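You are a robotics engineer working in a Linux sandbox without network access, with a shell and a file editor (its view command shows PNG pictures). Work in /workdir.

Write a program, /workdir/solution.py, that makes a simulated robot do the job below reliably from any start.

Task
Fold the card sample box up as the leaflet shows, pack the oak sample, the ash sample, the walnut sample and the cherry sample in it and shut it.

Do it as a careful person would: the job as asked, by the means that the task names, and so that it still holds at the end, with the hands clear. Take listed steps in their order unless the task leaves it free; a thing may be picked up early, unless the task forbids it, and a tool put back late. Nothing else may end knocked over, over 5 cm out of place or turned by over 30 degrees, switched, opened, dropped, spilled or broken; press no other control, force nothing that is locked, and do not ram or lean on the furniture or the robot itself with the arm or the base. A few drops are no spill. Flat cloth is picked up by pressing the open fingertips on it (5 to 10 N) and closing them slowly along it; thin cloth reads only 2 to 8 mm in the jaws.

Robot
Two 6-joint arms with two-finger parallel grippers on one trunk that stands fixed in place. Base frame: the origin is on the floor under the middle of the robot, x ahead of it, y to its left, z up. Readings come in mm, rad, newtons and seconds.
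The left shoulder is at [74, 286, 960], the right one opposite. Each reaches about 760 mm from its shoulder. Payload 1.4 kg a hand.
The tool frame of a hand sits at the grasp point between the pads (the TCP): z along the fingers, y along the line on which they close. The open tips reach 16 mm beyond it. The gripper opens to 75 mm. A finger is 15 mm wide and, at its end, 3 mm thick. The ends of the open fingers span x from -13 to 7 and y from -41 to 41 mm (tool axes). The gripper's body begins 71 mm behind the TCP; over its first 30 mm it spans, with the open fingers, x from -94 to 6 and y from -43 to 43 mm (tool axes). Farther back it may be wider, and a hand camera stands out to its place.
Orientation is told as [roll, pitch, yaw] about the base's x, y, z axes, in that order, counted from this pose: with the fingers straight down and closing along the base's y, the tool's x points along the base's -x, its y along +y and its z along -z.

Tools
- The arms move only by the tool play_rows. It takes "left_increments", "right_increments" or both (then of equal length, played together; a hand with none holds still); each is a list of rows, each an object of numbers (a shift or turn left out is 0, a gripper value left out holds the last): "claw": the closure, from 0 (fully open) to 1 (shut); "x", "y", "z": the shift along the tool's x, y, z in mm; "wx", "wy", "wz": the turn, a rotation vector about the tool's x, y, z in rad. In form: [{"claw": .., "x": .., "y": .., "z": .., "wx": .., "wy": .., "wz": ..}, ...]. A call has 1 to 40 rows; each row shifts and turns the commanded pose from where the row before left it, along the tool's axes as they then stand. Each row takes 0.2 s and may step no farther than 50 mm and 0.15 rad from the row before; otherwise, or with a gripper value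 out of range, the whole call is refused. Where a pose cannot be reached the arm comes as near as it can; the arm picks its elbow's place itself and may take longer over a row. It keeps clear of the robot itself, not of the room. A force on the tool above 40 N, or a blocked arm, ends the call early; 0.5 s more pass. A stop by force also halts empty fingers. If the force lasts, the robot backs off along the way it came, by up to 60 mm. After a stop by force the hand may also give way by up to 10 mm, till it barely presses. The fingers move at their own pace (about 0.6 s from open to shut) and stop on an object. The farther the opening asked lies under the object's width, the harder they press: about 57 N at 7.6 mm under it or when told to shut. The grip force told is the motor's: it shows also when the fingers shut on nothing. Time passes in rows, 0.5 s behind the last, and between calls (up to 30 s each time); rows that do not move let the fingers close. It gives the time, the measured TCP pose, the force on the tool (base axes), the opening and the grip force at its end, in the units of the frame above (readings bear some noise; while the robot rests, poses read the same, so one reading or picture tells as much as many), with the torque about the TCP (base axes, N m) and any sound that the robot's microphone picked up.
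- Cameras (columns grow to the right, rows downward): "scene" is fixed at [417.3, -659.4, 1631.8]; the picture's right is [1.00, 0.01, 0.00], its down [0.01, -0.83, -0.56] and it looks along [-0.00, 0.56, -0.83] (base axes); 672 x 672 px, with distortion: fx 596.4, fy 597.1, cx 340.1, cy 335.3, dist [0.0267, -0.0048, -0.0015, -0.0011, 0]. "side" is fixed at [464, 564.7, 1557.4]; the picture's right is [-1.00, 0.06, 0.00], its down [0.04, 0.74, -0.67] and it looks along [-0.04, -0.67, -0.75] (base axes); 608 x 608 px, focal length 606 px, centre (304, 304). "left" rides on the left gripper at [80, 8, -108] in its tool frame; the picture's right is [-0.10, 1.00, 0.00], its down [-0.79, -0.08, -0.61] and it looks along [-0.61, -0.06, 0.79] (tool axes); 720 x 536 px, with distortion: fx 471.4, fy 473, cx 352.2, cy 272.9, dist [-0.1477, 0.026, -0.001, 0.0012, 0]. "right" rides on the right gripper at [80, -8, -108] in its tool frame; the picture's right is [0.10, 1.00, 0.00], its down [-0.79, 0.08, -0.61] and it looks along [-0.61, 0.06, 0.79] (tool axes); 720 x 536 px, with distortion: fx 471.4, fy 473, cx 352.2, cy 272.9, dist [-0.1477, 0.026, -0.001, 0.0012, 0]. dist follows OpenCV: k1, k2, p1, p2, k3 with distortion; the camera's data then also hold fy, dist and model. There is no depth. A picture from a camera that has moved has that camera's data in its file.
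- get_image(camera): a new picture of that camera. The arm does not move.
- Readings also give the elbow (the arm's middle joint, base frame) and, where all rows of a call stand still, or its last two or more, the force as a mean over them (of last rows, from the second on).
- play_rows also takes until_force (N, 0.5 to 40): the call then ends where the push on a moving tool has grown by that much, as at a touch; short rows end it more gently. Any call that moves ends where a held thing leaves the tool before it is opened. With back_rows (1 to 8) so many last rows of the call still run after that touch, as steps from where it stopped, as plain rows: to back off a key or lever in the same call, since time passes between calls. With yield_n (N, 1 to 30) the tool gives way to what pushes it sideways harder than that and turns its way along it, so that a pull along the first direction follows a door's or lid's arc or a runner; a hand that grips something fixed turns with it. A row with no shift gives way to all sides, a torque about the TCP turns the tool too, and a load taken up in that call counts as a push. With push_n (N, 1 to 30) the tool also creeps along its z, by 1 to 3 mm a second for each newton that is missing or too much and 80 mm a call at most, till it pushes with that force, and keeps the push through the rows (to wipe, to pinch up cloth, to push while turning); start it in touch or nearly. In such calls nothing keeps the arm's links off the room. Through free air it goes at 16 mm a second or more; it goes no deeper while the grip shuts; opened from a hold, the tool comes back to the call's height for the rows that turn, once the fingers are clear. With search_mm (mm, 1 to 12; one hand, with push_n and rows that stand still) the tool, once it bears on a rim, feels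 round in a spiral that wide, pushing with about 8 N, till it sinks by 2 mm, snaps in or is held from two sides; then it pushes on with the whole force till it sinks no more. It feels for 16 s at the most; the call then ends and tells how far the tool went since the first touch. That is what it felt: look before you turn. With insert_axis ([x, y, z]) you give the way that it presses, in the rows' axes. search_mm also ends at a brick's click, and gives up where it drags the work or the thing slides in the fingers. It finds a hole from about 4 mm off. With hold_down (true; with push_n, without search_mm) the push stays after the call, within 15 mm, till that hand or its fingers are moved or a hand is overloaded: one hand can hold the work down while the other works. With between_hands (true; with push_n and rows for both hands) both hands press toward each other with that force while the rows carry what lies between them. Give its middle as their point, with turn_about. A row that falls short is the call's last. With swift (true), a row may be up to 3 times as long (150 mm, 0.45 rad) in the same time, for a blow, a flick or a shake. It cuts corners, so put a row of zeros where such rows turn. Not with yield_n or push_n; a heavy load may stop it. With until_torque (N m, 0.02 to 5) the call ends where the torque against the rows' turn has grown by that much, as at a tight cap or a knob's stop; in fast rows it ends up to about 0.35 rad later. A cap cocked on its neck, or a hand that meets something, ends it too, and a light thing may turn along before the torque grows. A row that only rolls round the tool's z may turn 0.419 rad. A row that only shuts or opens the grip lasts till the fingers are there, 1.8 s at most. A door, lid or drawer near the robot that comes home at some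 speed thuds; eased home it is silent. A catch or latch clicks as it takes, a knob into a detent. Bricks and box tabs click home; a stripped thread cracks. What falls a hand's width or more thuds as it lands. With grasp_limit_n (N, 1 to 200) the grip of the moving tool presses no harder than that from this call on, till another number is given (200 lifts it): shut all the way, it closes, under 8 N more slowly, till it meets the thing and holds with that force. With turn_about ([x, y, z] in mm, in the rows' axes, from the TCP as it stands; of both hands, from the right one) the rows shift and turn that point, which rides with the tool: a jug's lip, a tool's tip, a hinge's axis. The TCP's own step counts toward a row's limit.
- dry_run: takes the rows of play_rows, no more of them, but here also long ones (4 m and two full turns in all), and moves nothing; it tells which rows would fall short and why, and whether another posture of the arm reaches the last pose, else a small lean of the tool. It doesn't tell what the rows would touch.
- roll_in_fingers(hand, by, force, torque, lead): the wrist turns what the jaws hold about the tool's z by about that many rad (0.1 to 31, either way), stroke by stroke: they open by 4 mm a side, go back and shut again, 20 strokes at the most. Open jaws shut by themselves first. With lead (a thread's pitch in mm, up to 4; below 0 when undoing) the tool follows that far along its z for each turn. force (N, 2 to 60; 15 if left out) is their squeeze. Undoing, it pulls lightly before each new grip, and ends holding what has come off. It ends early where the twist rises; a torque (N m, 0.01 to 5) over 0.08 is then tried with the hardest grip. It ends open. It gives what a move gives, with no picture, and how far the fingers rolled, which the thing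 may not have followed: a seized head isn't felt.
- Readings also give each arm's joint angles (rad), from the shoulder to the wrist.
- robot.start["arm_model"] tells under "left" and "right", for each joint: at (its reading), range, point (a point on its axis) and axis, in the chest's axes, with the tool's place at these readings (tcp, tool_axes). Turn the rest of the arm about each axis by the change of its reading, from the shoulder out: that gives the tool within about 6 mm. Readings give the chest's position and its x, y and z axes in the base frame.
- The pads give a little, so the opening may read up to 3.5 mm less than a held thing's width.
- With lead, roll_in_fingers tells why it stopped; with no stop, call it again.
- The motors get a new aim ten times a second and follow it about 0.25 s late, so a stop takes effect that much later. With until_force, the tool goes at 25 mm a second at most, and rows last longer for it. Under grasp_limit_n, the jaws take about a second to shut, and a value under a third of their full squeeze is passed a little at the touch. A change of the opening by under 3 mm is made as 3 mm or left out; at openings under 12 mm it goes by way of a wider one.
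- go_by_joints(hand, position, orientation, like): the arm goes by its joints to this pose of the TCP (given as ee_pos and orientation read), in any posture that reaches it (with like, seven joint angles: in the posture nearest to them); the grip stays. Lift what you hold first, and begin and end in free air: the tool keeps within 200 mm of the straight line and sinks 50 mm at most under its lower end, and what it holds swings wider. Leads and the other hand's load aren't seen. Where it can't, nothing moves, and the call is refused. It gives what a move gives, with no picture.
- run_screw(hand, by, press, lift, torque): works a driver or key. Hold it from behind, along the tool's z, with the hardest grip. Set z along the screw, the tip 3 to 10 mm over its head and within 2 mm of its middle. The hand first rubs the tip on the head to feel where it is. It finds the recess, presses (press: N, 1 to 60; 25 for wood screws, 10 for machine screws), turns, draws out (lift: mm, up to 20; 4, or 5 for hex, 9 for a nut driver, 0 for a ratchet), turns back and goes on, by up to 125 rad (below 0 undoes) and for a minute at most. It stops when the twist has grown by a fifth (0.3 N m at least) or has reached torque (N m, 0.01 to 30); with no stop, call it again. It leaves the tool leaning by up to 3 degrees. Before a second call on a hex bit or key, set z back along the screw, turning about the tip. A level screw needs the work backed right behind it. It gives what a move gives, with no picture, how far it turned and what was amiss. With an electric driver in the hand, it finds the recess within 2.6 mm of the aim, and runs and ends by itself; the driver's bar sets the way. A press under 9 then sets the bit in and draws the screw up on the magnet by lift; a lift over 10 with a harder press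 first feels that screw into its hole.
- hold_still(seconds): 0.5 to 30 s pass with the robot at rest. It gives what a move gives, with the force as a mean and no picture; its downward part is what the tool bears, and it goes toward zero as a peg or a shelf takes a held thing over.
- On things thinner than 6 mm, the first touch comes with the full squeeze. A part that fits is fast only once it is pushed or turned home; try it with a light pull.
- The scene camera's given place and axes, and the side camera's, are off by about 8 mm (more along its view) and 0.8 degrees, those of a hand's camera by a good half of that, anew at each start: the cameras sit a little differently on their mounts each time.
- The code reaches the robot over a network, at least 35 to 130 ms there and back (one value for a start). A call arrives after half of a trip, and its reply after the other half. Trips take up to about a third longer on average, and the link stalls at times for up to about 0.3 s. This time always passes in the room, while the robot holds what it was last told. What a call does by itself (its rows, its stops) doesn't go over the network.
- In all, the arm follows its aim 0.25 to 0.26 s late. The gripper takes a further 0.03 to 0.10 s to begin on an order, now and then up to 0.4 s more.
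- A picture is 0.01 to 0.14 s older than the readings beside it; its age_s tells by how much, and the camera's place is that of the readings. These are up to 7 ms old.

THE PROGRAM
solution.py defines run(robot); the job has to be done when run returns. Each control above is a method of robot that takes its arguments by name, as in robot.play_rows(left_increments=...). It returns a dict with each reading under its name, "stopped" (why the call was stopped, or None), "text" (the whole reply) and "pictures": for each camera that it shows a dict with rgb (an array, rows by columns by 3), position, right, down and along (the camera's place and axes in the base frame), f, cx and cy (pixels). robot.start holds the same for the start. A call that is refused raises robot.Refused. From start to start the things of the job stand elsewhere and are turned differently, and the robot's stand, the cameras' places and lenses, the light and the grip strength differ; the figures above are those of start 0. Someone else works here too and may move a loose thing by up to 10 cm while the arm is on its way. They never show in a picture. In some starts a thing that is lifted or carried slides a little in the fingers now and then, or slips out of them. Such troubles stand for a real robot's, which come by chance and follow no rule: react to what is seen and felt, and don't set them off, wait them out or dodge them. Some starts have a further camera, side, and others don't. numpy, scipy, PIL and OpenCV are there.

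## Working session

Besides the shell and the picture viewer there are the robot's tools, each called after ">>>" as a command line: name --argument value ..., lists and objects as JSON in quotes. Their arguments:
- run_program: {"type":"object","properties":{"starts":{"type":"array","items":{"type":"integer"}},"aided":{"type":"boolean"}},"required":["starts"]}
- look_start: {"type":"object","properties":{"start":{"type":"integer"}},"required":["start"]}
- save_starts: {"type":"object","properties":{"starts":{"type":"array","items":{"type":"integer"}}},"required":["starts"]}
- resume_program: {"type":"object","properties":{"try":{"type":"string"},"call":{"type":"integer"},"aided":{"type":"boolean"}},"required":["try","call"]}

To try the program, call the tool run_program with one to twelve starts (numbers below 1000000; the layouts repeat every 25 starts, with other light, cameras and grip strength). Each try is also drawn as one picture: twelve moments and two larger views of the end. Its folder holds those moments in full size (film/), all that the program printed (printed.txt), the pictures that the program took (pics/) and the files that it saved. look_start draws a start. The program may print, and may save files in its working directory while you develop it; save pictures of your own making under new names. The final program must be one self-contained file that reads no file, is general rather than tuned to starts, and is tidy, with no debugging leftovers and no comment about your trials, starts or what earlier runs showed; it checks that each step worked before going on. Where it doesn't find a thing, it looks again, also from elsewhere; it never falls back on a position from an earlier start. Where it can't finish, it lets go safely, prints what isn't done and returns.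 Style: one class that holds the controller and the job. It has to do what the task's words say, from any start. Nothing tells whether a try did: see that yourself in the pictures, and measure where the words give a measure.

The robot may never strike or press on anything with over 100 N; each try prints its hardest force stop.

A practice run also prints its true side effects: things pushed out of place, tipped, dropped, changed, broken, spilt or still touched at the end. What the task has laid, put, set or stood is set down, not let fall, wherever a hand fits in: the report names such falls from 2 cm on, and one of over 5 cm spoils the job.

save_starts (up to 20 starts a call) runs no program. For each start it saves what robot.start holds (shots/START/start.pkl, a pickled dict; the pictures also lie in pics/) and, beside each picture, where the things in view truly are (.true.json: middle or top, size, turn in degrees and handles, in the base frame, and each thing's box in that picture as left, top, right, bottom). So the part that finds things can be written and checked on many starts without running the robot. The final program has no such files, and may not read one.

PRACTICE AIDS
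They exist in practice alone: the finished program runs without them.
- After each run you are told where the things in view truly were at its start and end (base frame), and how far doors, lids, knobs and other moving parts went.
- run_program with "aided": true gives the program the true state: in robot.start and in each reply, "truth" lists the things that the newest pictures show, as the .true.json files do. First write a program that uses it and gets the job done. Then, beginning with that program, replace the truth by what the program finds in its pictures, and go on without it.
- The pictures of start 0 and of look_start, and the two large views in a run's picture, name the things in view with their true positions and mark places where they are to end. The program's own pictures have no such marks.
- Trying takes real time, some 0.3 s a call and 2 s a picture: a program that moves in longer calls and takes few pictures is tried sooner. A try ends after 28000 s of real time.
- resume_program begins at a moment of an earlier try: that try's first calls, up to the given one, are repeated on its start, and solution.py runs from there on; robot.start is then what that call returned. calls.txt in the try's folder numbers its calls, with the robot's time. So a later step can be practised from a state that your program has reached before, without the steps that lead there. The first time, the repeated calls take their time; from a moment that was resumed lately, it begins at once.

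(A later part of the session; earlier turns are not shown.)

```bash
cd /workdir && for s in 0 15; do echo == $s; cat runs/067_start$s/printed.txt | tail -30; ls runs/067_start$s/pics | tail -12; done; cat an.sh; cat mo.py
```

```text
== 0
shutting the box
964_left.json
964_left.png
965_right.json
965_right.png
966_scene.json
966_scene.png
994_left.json
994_left.png
995_right.json
995_right.png
996_scene.json
996_scene.png
== 15
shutting the box
925_right.json
925_right.png
926_scene.json
926_scene.png
966_left.json
966_left.png
967_right.json
967_right.png
968_scene.json
968_scene.png
999_left.json
999_left.png
# sh an.sh RUN : anomalies and retry counts
for d in runs/$1_start*; do echo "== ${d#runs/} $(grep -oE '^[0-9]+ [a-z_]+>' $d/log.txt | cut -d' ' -f2 | sort | uniq -c | awk '{printf "%s%s ",$2,$1}')"
grep -E "Stopped|Not fin|JUMP|SHARE|ERR|\| +[a-zA-Z]+[-+]|False|thud|Trace|Error|^edge" $d/log.txt | cut -c1-${W:-150}; done
import sys,cv2,numpy as np,glob
# python3 mo.py RUN:START/cam/a-b ... : montage of a run's pictures (index into the camera's list)
ims=[]
for a in sys.argv[1:]:
    rs,cam,rng=a.split('/'); r,s=rs.split(':')
    fs=sorted(glob.glob('runs/%03d_start%s/pics/*_%s.png'%(int(r),s,cam)),key=lambda f:int(f.split('/')[-1].split('_')[0]))
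    i,j=rng.split(':'); 
    for f in fs[int(i):(int(j) if j else None)]:
        im=cv2.imread(f)
        if cam=='scene': im=im[170:470,130:530]
        im=cv2.resize(im,(480,360)); cv2.putText(im,s+' '+f.split('/')[-1][:-4],(5,20),0,.6,(0,0,255),2); ims.append(im)
n=3 if len(ims)<=9 else 4
while len(ims)%n: ims.append(ims[0]*0)
cv2.imwrite('v/a.png',np.vstack([np.hstack(ims[i:i+n]) for i in range(0,len(ims),n)]))
```

```bash
cd /workdir && cat src/7_samples.py src/9_job.py
```

```text
    # ------------------------------------------------------------------ handling the samples

    @staticmethod
    def grasp(place, turn, lean, height=0, gap=None, back=0):
        """The jaws around a sample, the camera side `turn` from its label, the fingers leaning away from that."""
        side = heading(place[2] + turn)
        point = np.r_[place[:2], TABLE + 3.5 + 6 * sin(lean) + height]
        along = -UP * cos(lean) - side * sin(lean)
        return Way(tool_pose(point - back * along, along, side), gap)

    def choose_grasp(self, hand, place, turns, leans):
        to_shoulder = self.arms[hand].points[0] - np.r_[place[:2], TABLE]
        for lean in leans:
            for turn in sorted(turns, key=lambda turn: -heading(place[2] + turn) @ to_shoulder):
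                if self.reaches(hand, self.grasp(place, turn, lean), 2):
                    return turn, lean
        return None

    def hover(self, hand, wood, turns, leans):
        """Come down over a sample, following it until it lies where it is expected; give the grasp, if one reaches."""
        for _ in range(5):
            grasp = self.choose_grasp(hand, self.samples[wood], turns, leans)
            if grasp is None:
                break
            self.travel(hand, self.grasp(self.samples[wood], *grasp, 28, 75, 55))
            if self.still_there(hand, wood, (20, 15)):
                self.move({hand: self.grasp(self.samples[wood], *grasp, 28, 75)})
                if self.still_there(hand, wood, (7, 8)):
                    return grasp
        return None

    def still_there(self, hand, wood, tolerance):
        """Look for a sample with this hand; tell whether it lies within (mm, degrees) of where it was."""
        expected = self.samples[wood]
        score, place = self.spot(self.photo(hand), wood, expected[:2], True)
        if score < 0.71:
            self.find_samples([wood])
            return False
        self.samples[wood] = place
        return size(place[:2] - expected[:2]) < tolerance[0] and abs(wrap(place[2] - expected[2])) < tolerance[1]

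    def transfer(self, hand, wood, grasp, goal, floor=0):
        """Take a sample and set it down with the camera side as `goal` says."""
        place, (turn, lean) = self.samples[wood], grasp
        width, goal = SAMPLE[0 if turn % 180 else 1], goal - (0, 0, turn)

        def grips():
            return abs(self.read_gap(hand) - width) < 6

        self.servo({hand: self.grasp(place, *grasp, 28, 75)}, settle=2)
        self.servo({hand: self.grasp(place, *grasp, 0, 75)}, step=14, limit=6)
        self.move({hand: [self.grasp(place, *grasp, 0, 0)] * 6}, grasp_limit_n=200)
        self.way_back[hand] = self.grasp(place, *grasp)
        if grips():
            self.move({hand: self.grasp(place, *grasp, 35)}, step=12)
        if grips():
            self.travel(hand, self.grasp(goal, *grasp, floor + 28))
            self.servo({hand: self.grasp(goal, *grasp, floor + 24)})
        if not grips():
            raise RuntimeError(f'the {wood} sample is not in the jaws')
        self.servo({hand: self.grasp(goal, *grasp, floor)}, step=8, settle=1)
        gap = width + (6 if floor else 16)
        del self.way_back[hand]
        self.move({hand: [self.grasp(goal, *grasp, floor, gap)] * 3 + [self.grasp(goal, *grasp, 75, gap)]})
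        self.samples[wood] = np.r_[goal[:2], wrap(goal[2])]

    def room_at(self, point, places):
        """How far a point is from the ground that the box covers on its way through these places."""
        hull = cv2.convexHull(np.float32(np.concatenate([self.corners(place)[:, :2] for place in places])))
        return -cv2.pointPolygonTest(hull, tuple(map(float, point[:2])), True)

    def sweep(self):
        return [self.toward_home(part) for part in (0, 0.5, 1)] + [self.bench]

    def set_aside(self, hand, wood):
        """Move a sample to a free spot near this hand's shoulder, clear of the box and of its working place."""
        grasp = self.hover(hand, wood, (0, 90, 180, 270), range(6, 43, 6))
        if grasp is None:
            raise RuntimeError(f'the {wood} sample is out of reach')
        shoulder, sweep = self.arms[hand].points[0], self.sweep()
        others = np.array([place[:2] for other, place in self.samples.items() if other != wood])
        middle = np.array([420, 1.3 * shoulder[1]])
        for spot in sorted(self.grid(middle, (90, 120), 15)[..., :2].reshape(-1, 2), key=lambda spot: size(spot - middle)):
            goal = np.r_[spot, np.degrees(np.arctan2(*(shoulder[:2] - spot)[::-1]))]
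            if (spot[0] > self.table_edge + 55 and size(others - spot).min() > 100 and self.room_at(spot, sweep) > 75
                    and self.reaches(hand, self.grasp(goal, 0, grasp[1]), 2)):
                self.transfer(hand, wood, grasp, goal)
                return
        raise RuntimeError(f'there is no free spot for the {wood} sample')

    def hand_for(self, wood):
        """Each hand sees to the two samples on its own side."""
        return 'left' if sorted(self.samples, key=lambda other: self.samples[other][1]).index(wood) > 1 else 'right'

    def make_room(self, wood):
        hand = self.hand_for(wood)

        def clear():
            place = self.samples[wood]
            return self.room_at(place, self.sweep()) > 45 and self.room_at(place, [self.home, self.bench]) > 65

        def check():
            self.find_samples([wood])

        self.step(f'moving the {wood} sample out of the way', clear, lambda _: self.set_aside(hand, wood), check)

    def pack(self, hand, wood, u):
        """Set a sample on the floor of the box, its long side across, in this hand's half."""
        v, lean, other = (-23, 8, self.rear) if hand == self.front else (30, 21, self.front)

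        def slot():
            return np.r_[carry(self.box_frame(), (u, v, 0))[:2], self.place[2] + 90 * self.mirror]

        def put_in(_):
            self.travel(other, self.lookout(other, *LOOKOUTS[0]))
            grasp = self.hover(hand, wood, (0, 180), [lean])
            if grasp is None:
                self.set_aside(hand, wood)
            else:
                self.transfer(hand, wood, grasp, slot(), CARD)

        def check():
            if self.label_area(self.look()[HANDS.index(other)], u, v) > 0.3:
                self.packed.add(wood)
            else:
                self.find_samples([wood])

        self.step(f'packing the {wood} sample', lambda: wood in self.packed, put_in, check, tries=6)

    # ------------------------------------------------------------------ the job

    def step(self, doing, done, act, check, tries=4):
        """Act and check, until the pictures show that it is done."""
        for attempt in range(tries):
            if done():
                return
            try:
                self.doing = doing
                act(attempt)
            except self.troubles as trouble:
                print(f'Stopped while {self.doing}: {trouble}')
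                self.back_off()
            self.doing = doing
            check()
        if not done():
            raise RuntimeError(f'{tries} tries did not do it')

    def bend(self, doing, hinges, goal, act, tries=4, flap=None):
        """A step of folding, with the box at its working place: these hinges must stay bent this far in all."""
        def fold(attempt):
            self.bring_home(flap=flap)
            act(attempt)

        self.step(doing, lambda: sum(self.angles[name] for name in hinges) >= goal, fold, lambda: self.look(hinges), tries)

    def crease(self, name, goal=8):
        hand = self.front if FLAPS[name].hinge[1] < 0 else self.rear
        self.bend(f'creasing the {name}', [name], goal, lambda _: self.pinch(hand, name), 6, name)

    def fold_tray(self):
        self.crease('far side')
        for sign, side in SIDES.items():
            self.bend(f'folding the {side} side up', [side + ' side'], 78,
                      lambda attempt: self.fold_side(sign, 159 + 3 * attempt))
        for end, goal in (('back', 78), ('front', 80)):
            for sign, side in SIDES.items():
                self.bend(f'folding the {side} {end} ear in', [f'{side} {end} ear'], goal,
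                          lambda attempt: self.fold_ear(sign, end, 161 + 4 * attempt))
        self.crease('inner wall', 20)
        self.right_sides()
        self.bend('raising the front wall', ROLL, 95, self.raise_front)
        self.step('rolling the inner wall in', lambda: self.locked, self.close_front, self.check_front, tries=5)

    def close_front(self, _):
        self.bring_home()
        self.right_sides()
        self.lock_front()

    def check_front(self):
        """The front is locked if both tabs have clicked and the wall stays up with the inner wall rolled in."""
        self.look(ROLL)
        if self.clicks > 1 and self.angles['front wall'] >= 68 and self.rolled() > 190:
            self.locked = LOCKED
            self.angles.update(LOCKED)

    def stand_back_wall(self, attempt):
        if self.angles['back wall'] < 5:
            self.bring_home()
        creased = self.angles['back wall'] > max(10, self.angles['lid'])
        (self.raise_back if creased else self.break_back)(attempt)

    def right_sides(self):
        for sign, side in SIDES.items():
            self.bend(f'setting the {side} side upright', [side + ' side'], 79,
                      lambda attempt: self.right_side(sign, 96 + 3 * attempt))

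    def fold_lid(self):
        for name in ('far wing', 'flap'):
            self.crease(name, 9)
        for sign, side in SIDES.items():
            self.bend(f'folding the {side} wing', [side + ' wing'], 89,
                      lambda attempt: self.fold_wing(sign, 167 + 2 * attempt))
        self.bend('folding the flap', ['flap'], 48, lambda attempt: self.fold_flap(110 + 8 * attempt))
        self.step('raising the back wall', lambda: self.angles['back wall'] > 24, self.stand_back_wall,
                  lambda: self.look(BACK), tries=7)

    def work(self):
        self.survey()
        for wood in WOODS:
            self.make_room(wood)
        self.bring_home((10, 15, 4))
        self.sight_blank(9, 0)
        self.crease('near side')
        self.crease('near wing', 9)
        self.home = self.bench
        self.fold_tray()
        self.fold_lid()
        hands = {wood: self.hand_for(wood) for wood in WOODS}
        for hand in (self.front, self.rear):
            for wood, u in zip((wood for wood in WOODS if hands[wood] == hand), (38, -38)):
                self.pack(hand, wood, u)
        self.step('shutting the box', lambda: self.angles['back wall'] + self.angles['lid'] > 176, self.shut,
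                  lambda: self.look(BACK))

    def finish(self):
        """Do the job; where it cannot be done, let go and say so."""
        try:
            self.work()
        except self.troubles as trouble:
            print(f'Not finished: gave up while {self.doing} ({trouble}); this and the later steps are not done.')
            try:
                self.back_off()
            except self.troubles as further:
                print(f'The hands could not be lifted clear: {further}')
        else:
            print('The box is folded, packed and shut.')


def run(robot):
    BoxPacker(robot).finish()
```

```bash
cd /workdir && for s in 0 15; do echo == $s; grep -nE "pack|transfer|hover|shut" runs/067_start$s/log.txt | cut -c1-200 | tail -24; done; python3 mo.py 67:0/left/-3: 67:0/right/-3: 67:15/left/-3: 67:15/right/-3:
```

```text
== 0
43:1055 transfer> [5,7,2]  | fbe-6 nbe-5
46:1084 transfer> [5,7,2]  | lid+5 fbe-6 nbe-5
49:1112 transfer> [5,7,2]  | fbe-8 nbe-6
52:1143 transfer> [5,7,2]  | fbe-8 nbe-6
53:1209 shut> [5,4,2] bw=88 lid=94 flap=85 fbe=89 nbe=89 | SHARE 0.70 flap-19 fbe-12 nbe-10
54:The box is folded, packed and shut.
== 15
38:1058 transfer> [6,12,0]  | SHARE 0.72 fbe-6 nbe-7
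41:1088 transfer> [6,12,0]  | fbe-6 nbe-7
44:1118 transfer> [6,12,0]  | fbe-7 Fw+6 nbe-6
47:1146 transfer> [6,12,0]  | fbe-7 Fw+6 nbe-6
48:1219 shut> [6,17,0] bw=88 lid=95 flap=85 fbe=89 nbe=89 | SHARE 0.70 flap-17 fbe-9 Fw+7 nbe-10
49:The box is folded, packed and shut.
```

View /workdir/v/a.png

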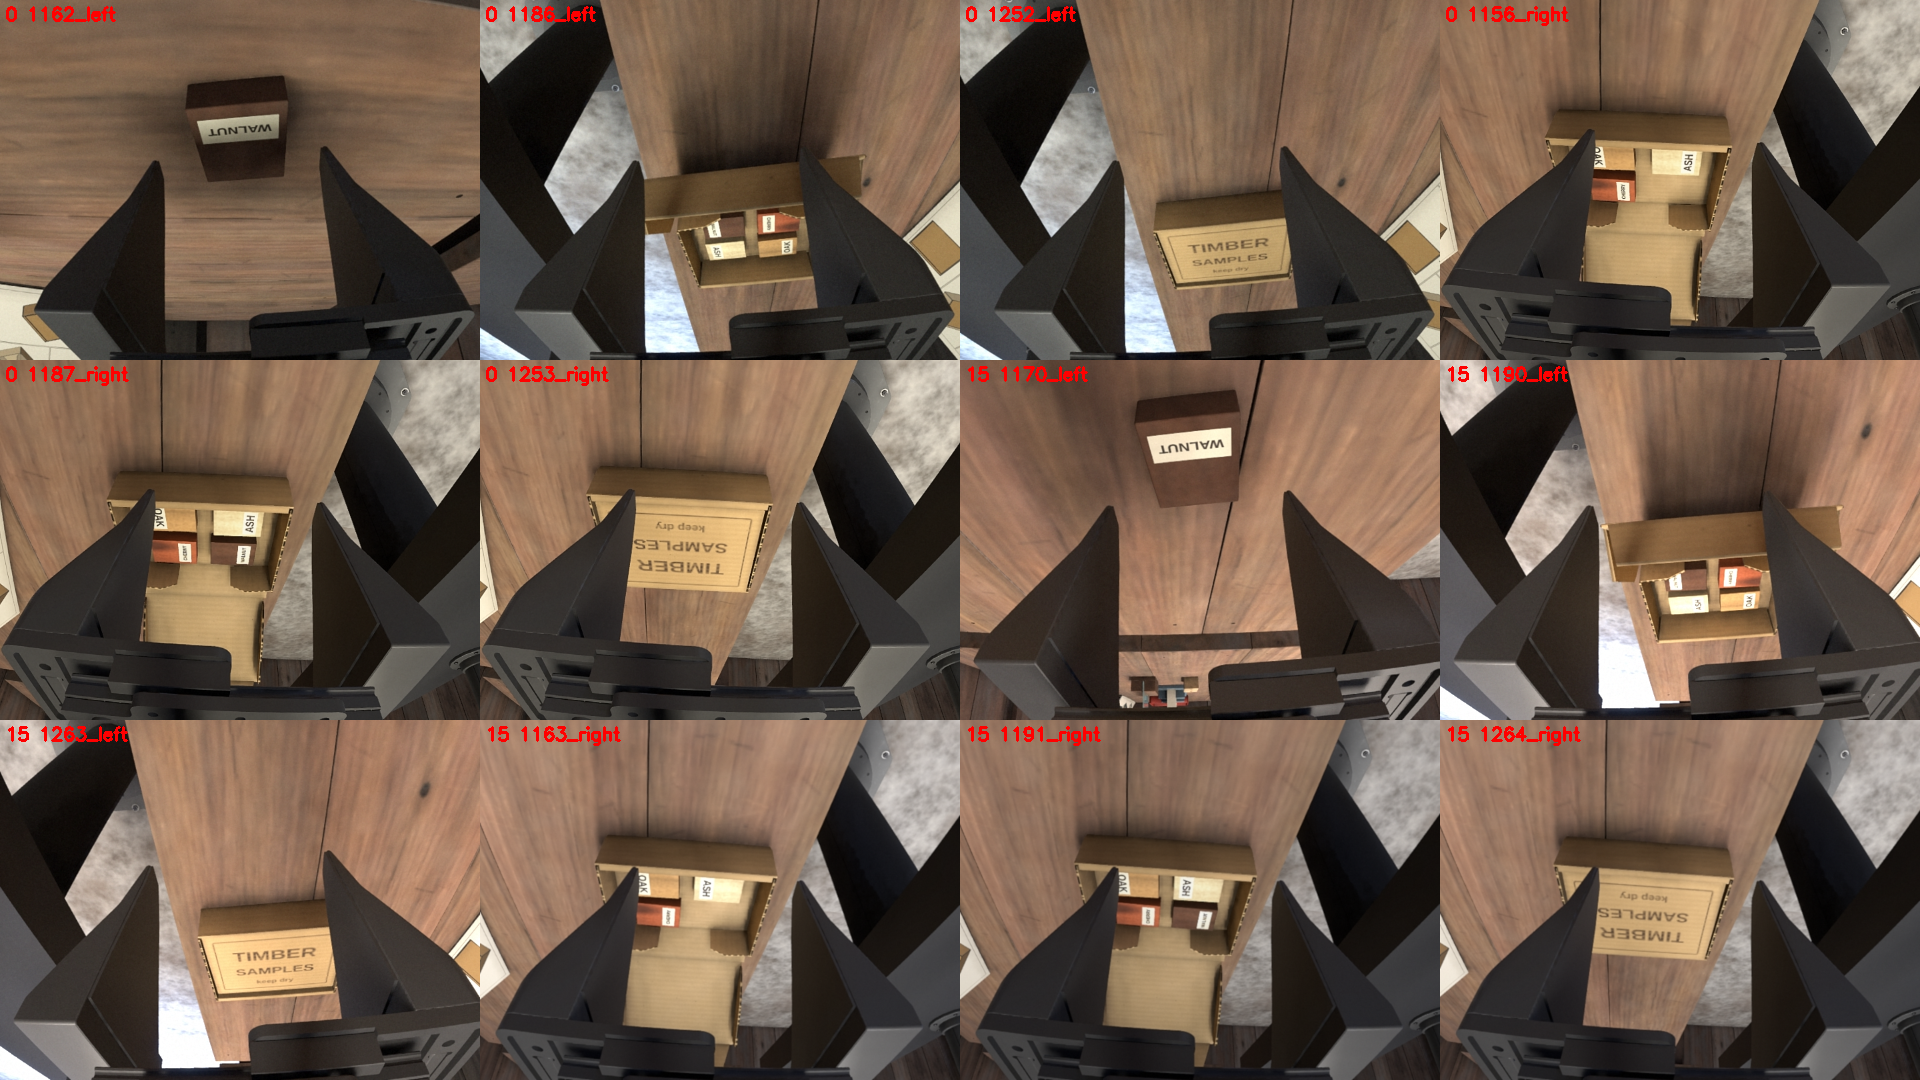

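```bash
cd /workdir && for d in runs/067_start*; do echo "== ${d#runs/} $(grep -oE '^[0-9]+ [a-z_]+>' $d/log.txt | cut -d' ' -f2 | sort | uniq -c | awk '{printf "%s%s ",$2,$1}')"; grep -E "Stopped|Not fin|JUMP|ERR|False|thud|Trace|Error" $d/log.txt | cut -c1-170; done
```

```text
== 067_start0 break_back>1 fold_ear>4 fold_flap>1 fold_side>2 fold_wing>3 lock_front>1 pinch>9 raise_back>1 raise_front>1 right_side>2 shut>1 slide>3 transfer>4 
== 067_start10 break_back>1 fold_ear>6 fold_flap>1 fold_side>2 fold_wing>2 lock_front>1 pinch>7 raise_back>1 raise_front>1 right_side>2 shut>1 slide>4 transfer>5 
== 067_start13 break_back>1 fold_ear>4 fold_flap>1 fold_side>2 fold_wing>2 lock_front>1 pinch>7 raise_back>1 raise_front>1 right_side>2 shut>1 slide>3 transfer>5 
== 067_start15 break_back>1 fold_ear>4 fold_flap>1 fold_side>2 fold_wing>3 lock_front>1 pinch>8 raise_back>1 raise_front>1 right_side>2 shut>1 slide>3 transfer>4 
955 fold_flap> [5,10,1] flap=58 | ERR [ 1.  -2.9  0.1] nbe-6
== 067_start17 break_back>1 fold_ear>4 fold_flap>1 fold_side>2 fold_wing>3 lock_front>1 pinch>7 raise_back>1 raise_front>1 right_side>2 shut>1 slide>3 transfer>4 
== 067_start27 break_back>1 fold_ear>4 fold_flap>1 fold_side>2 fold_wing>2 lock_front>1 pinch>8 raise_back>1 raise_front>1 right_side>2 shut>1 slide>4 transfer>5 
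  S 1005 oak 0.92 err [29,5,-1] moved [11,5] False
== 067_start30 break_back>1 fold_ear>4 fold_flap>1 fold_side>2 fold_wing>3 lock_front>1 pinch>8 raise_back>1 raise_front>1 right_side>2 shut>1 slide>3 transfer>5 
== 067_start31 break_back>1 fold_ear>4 fold_flap>1 fold_side>2 fold_wing>2 lock_front>1 pinch>7 raise_back>1 raise_front>2 right_side>2 shut>1 slide>2 transfer>4 
```

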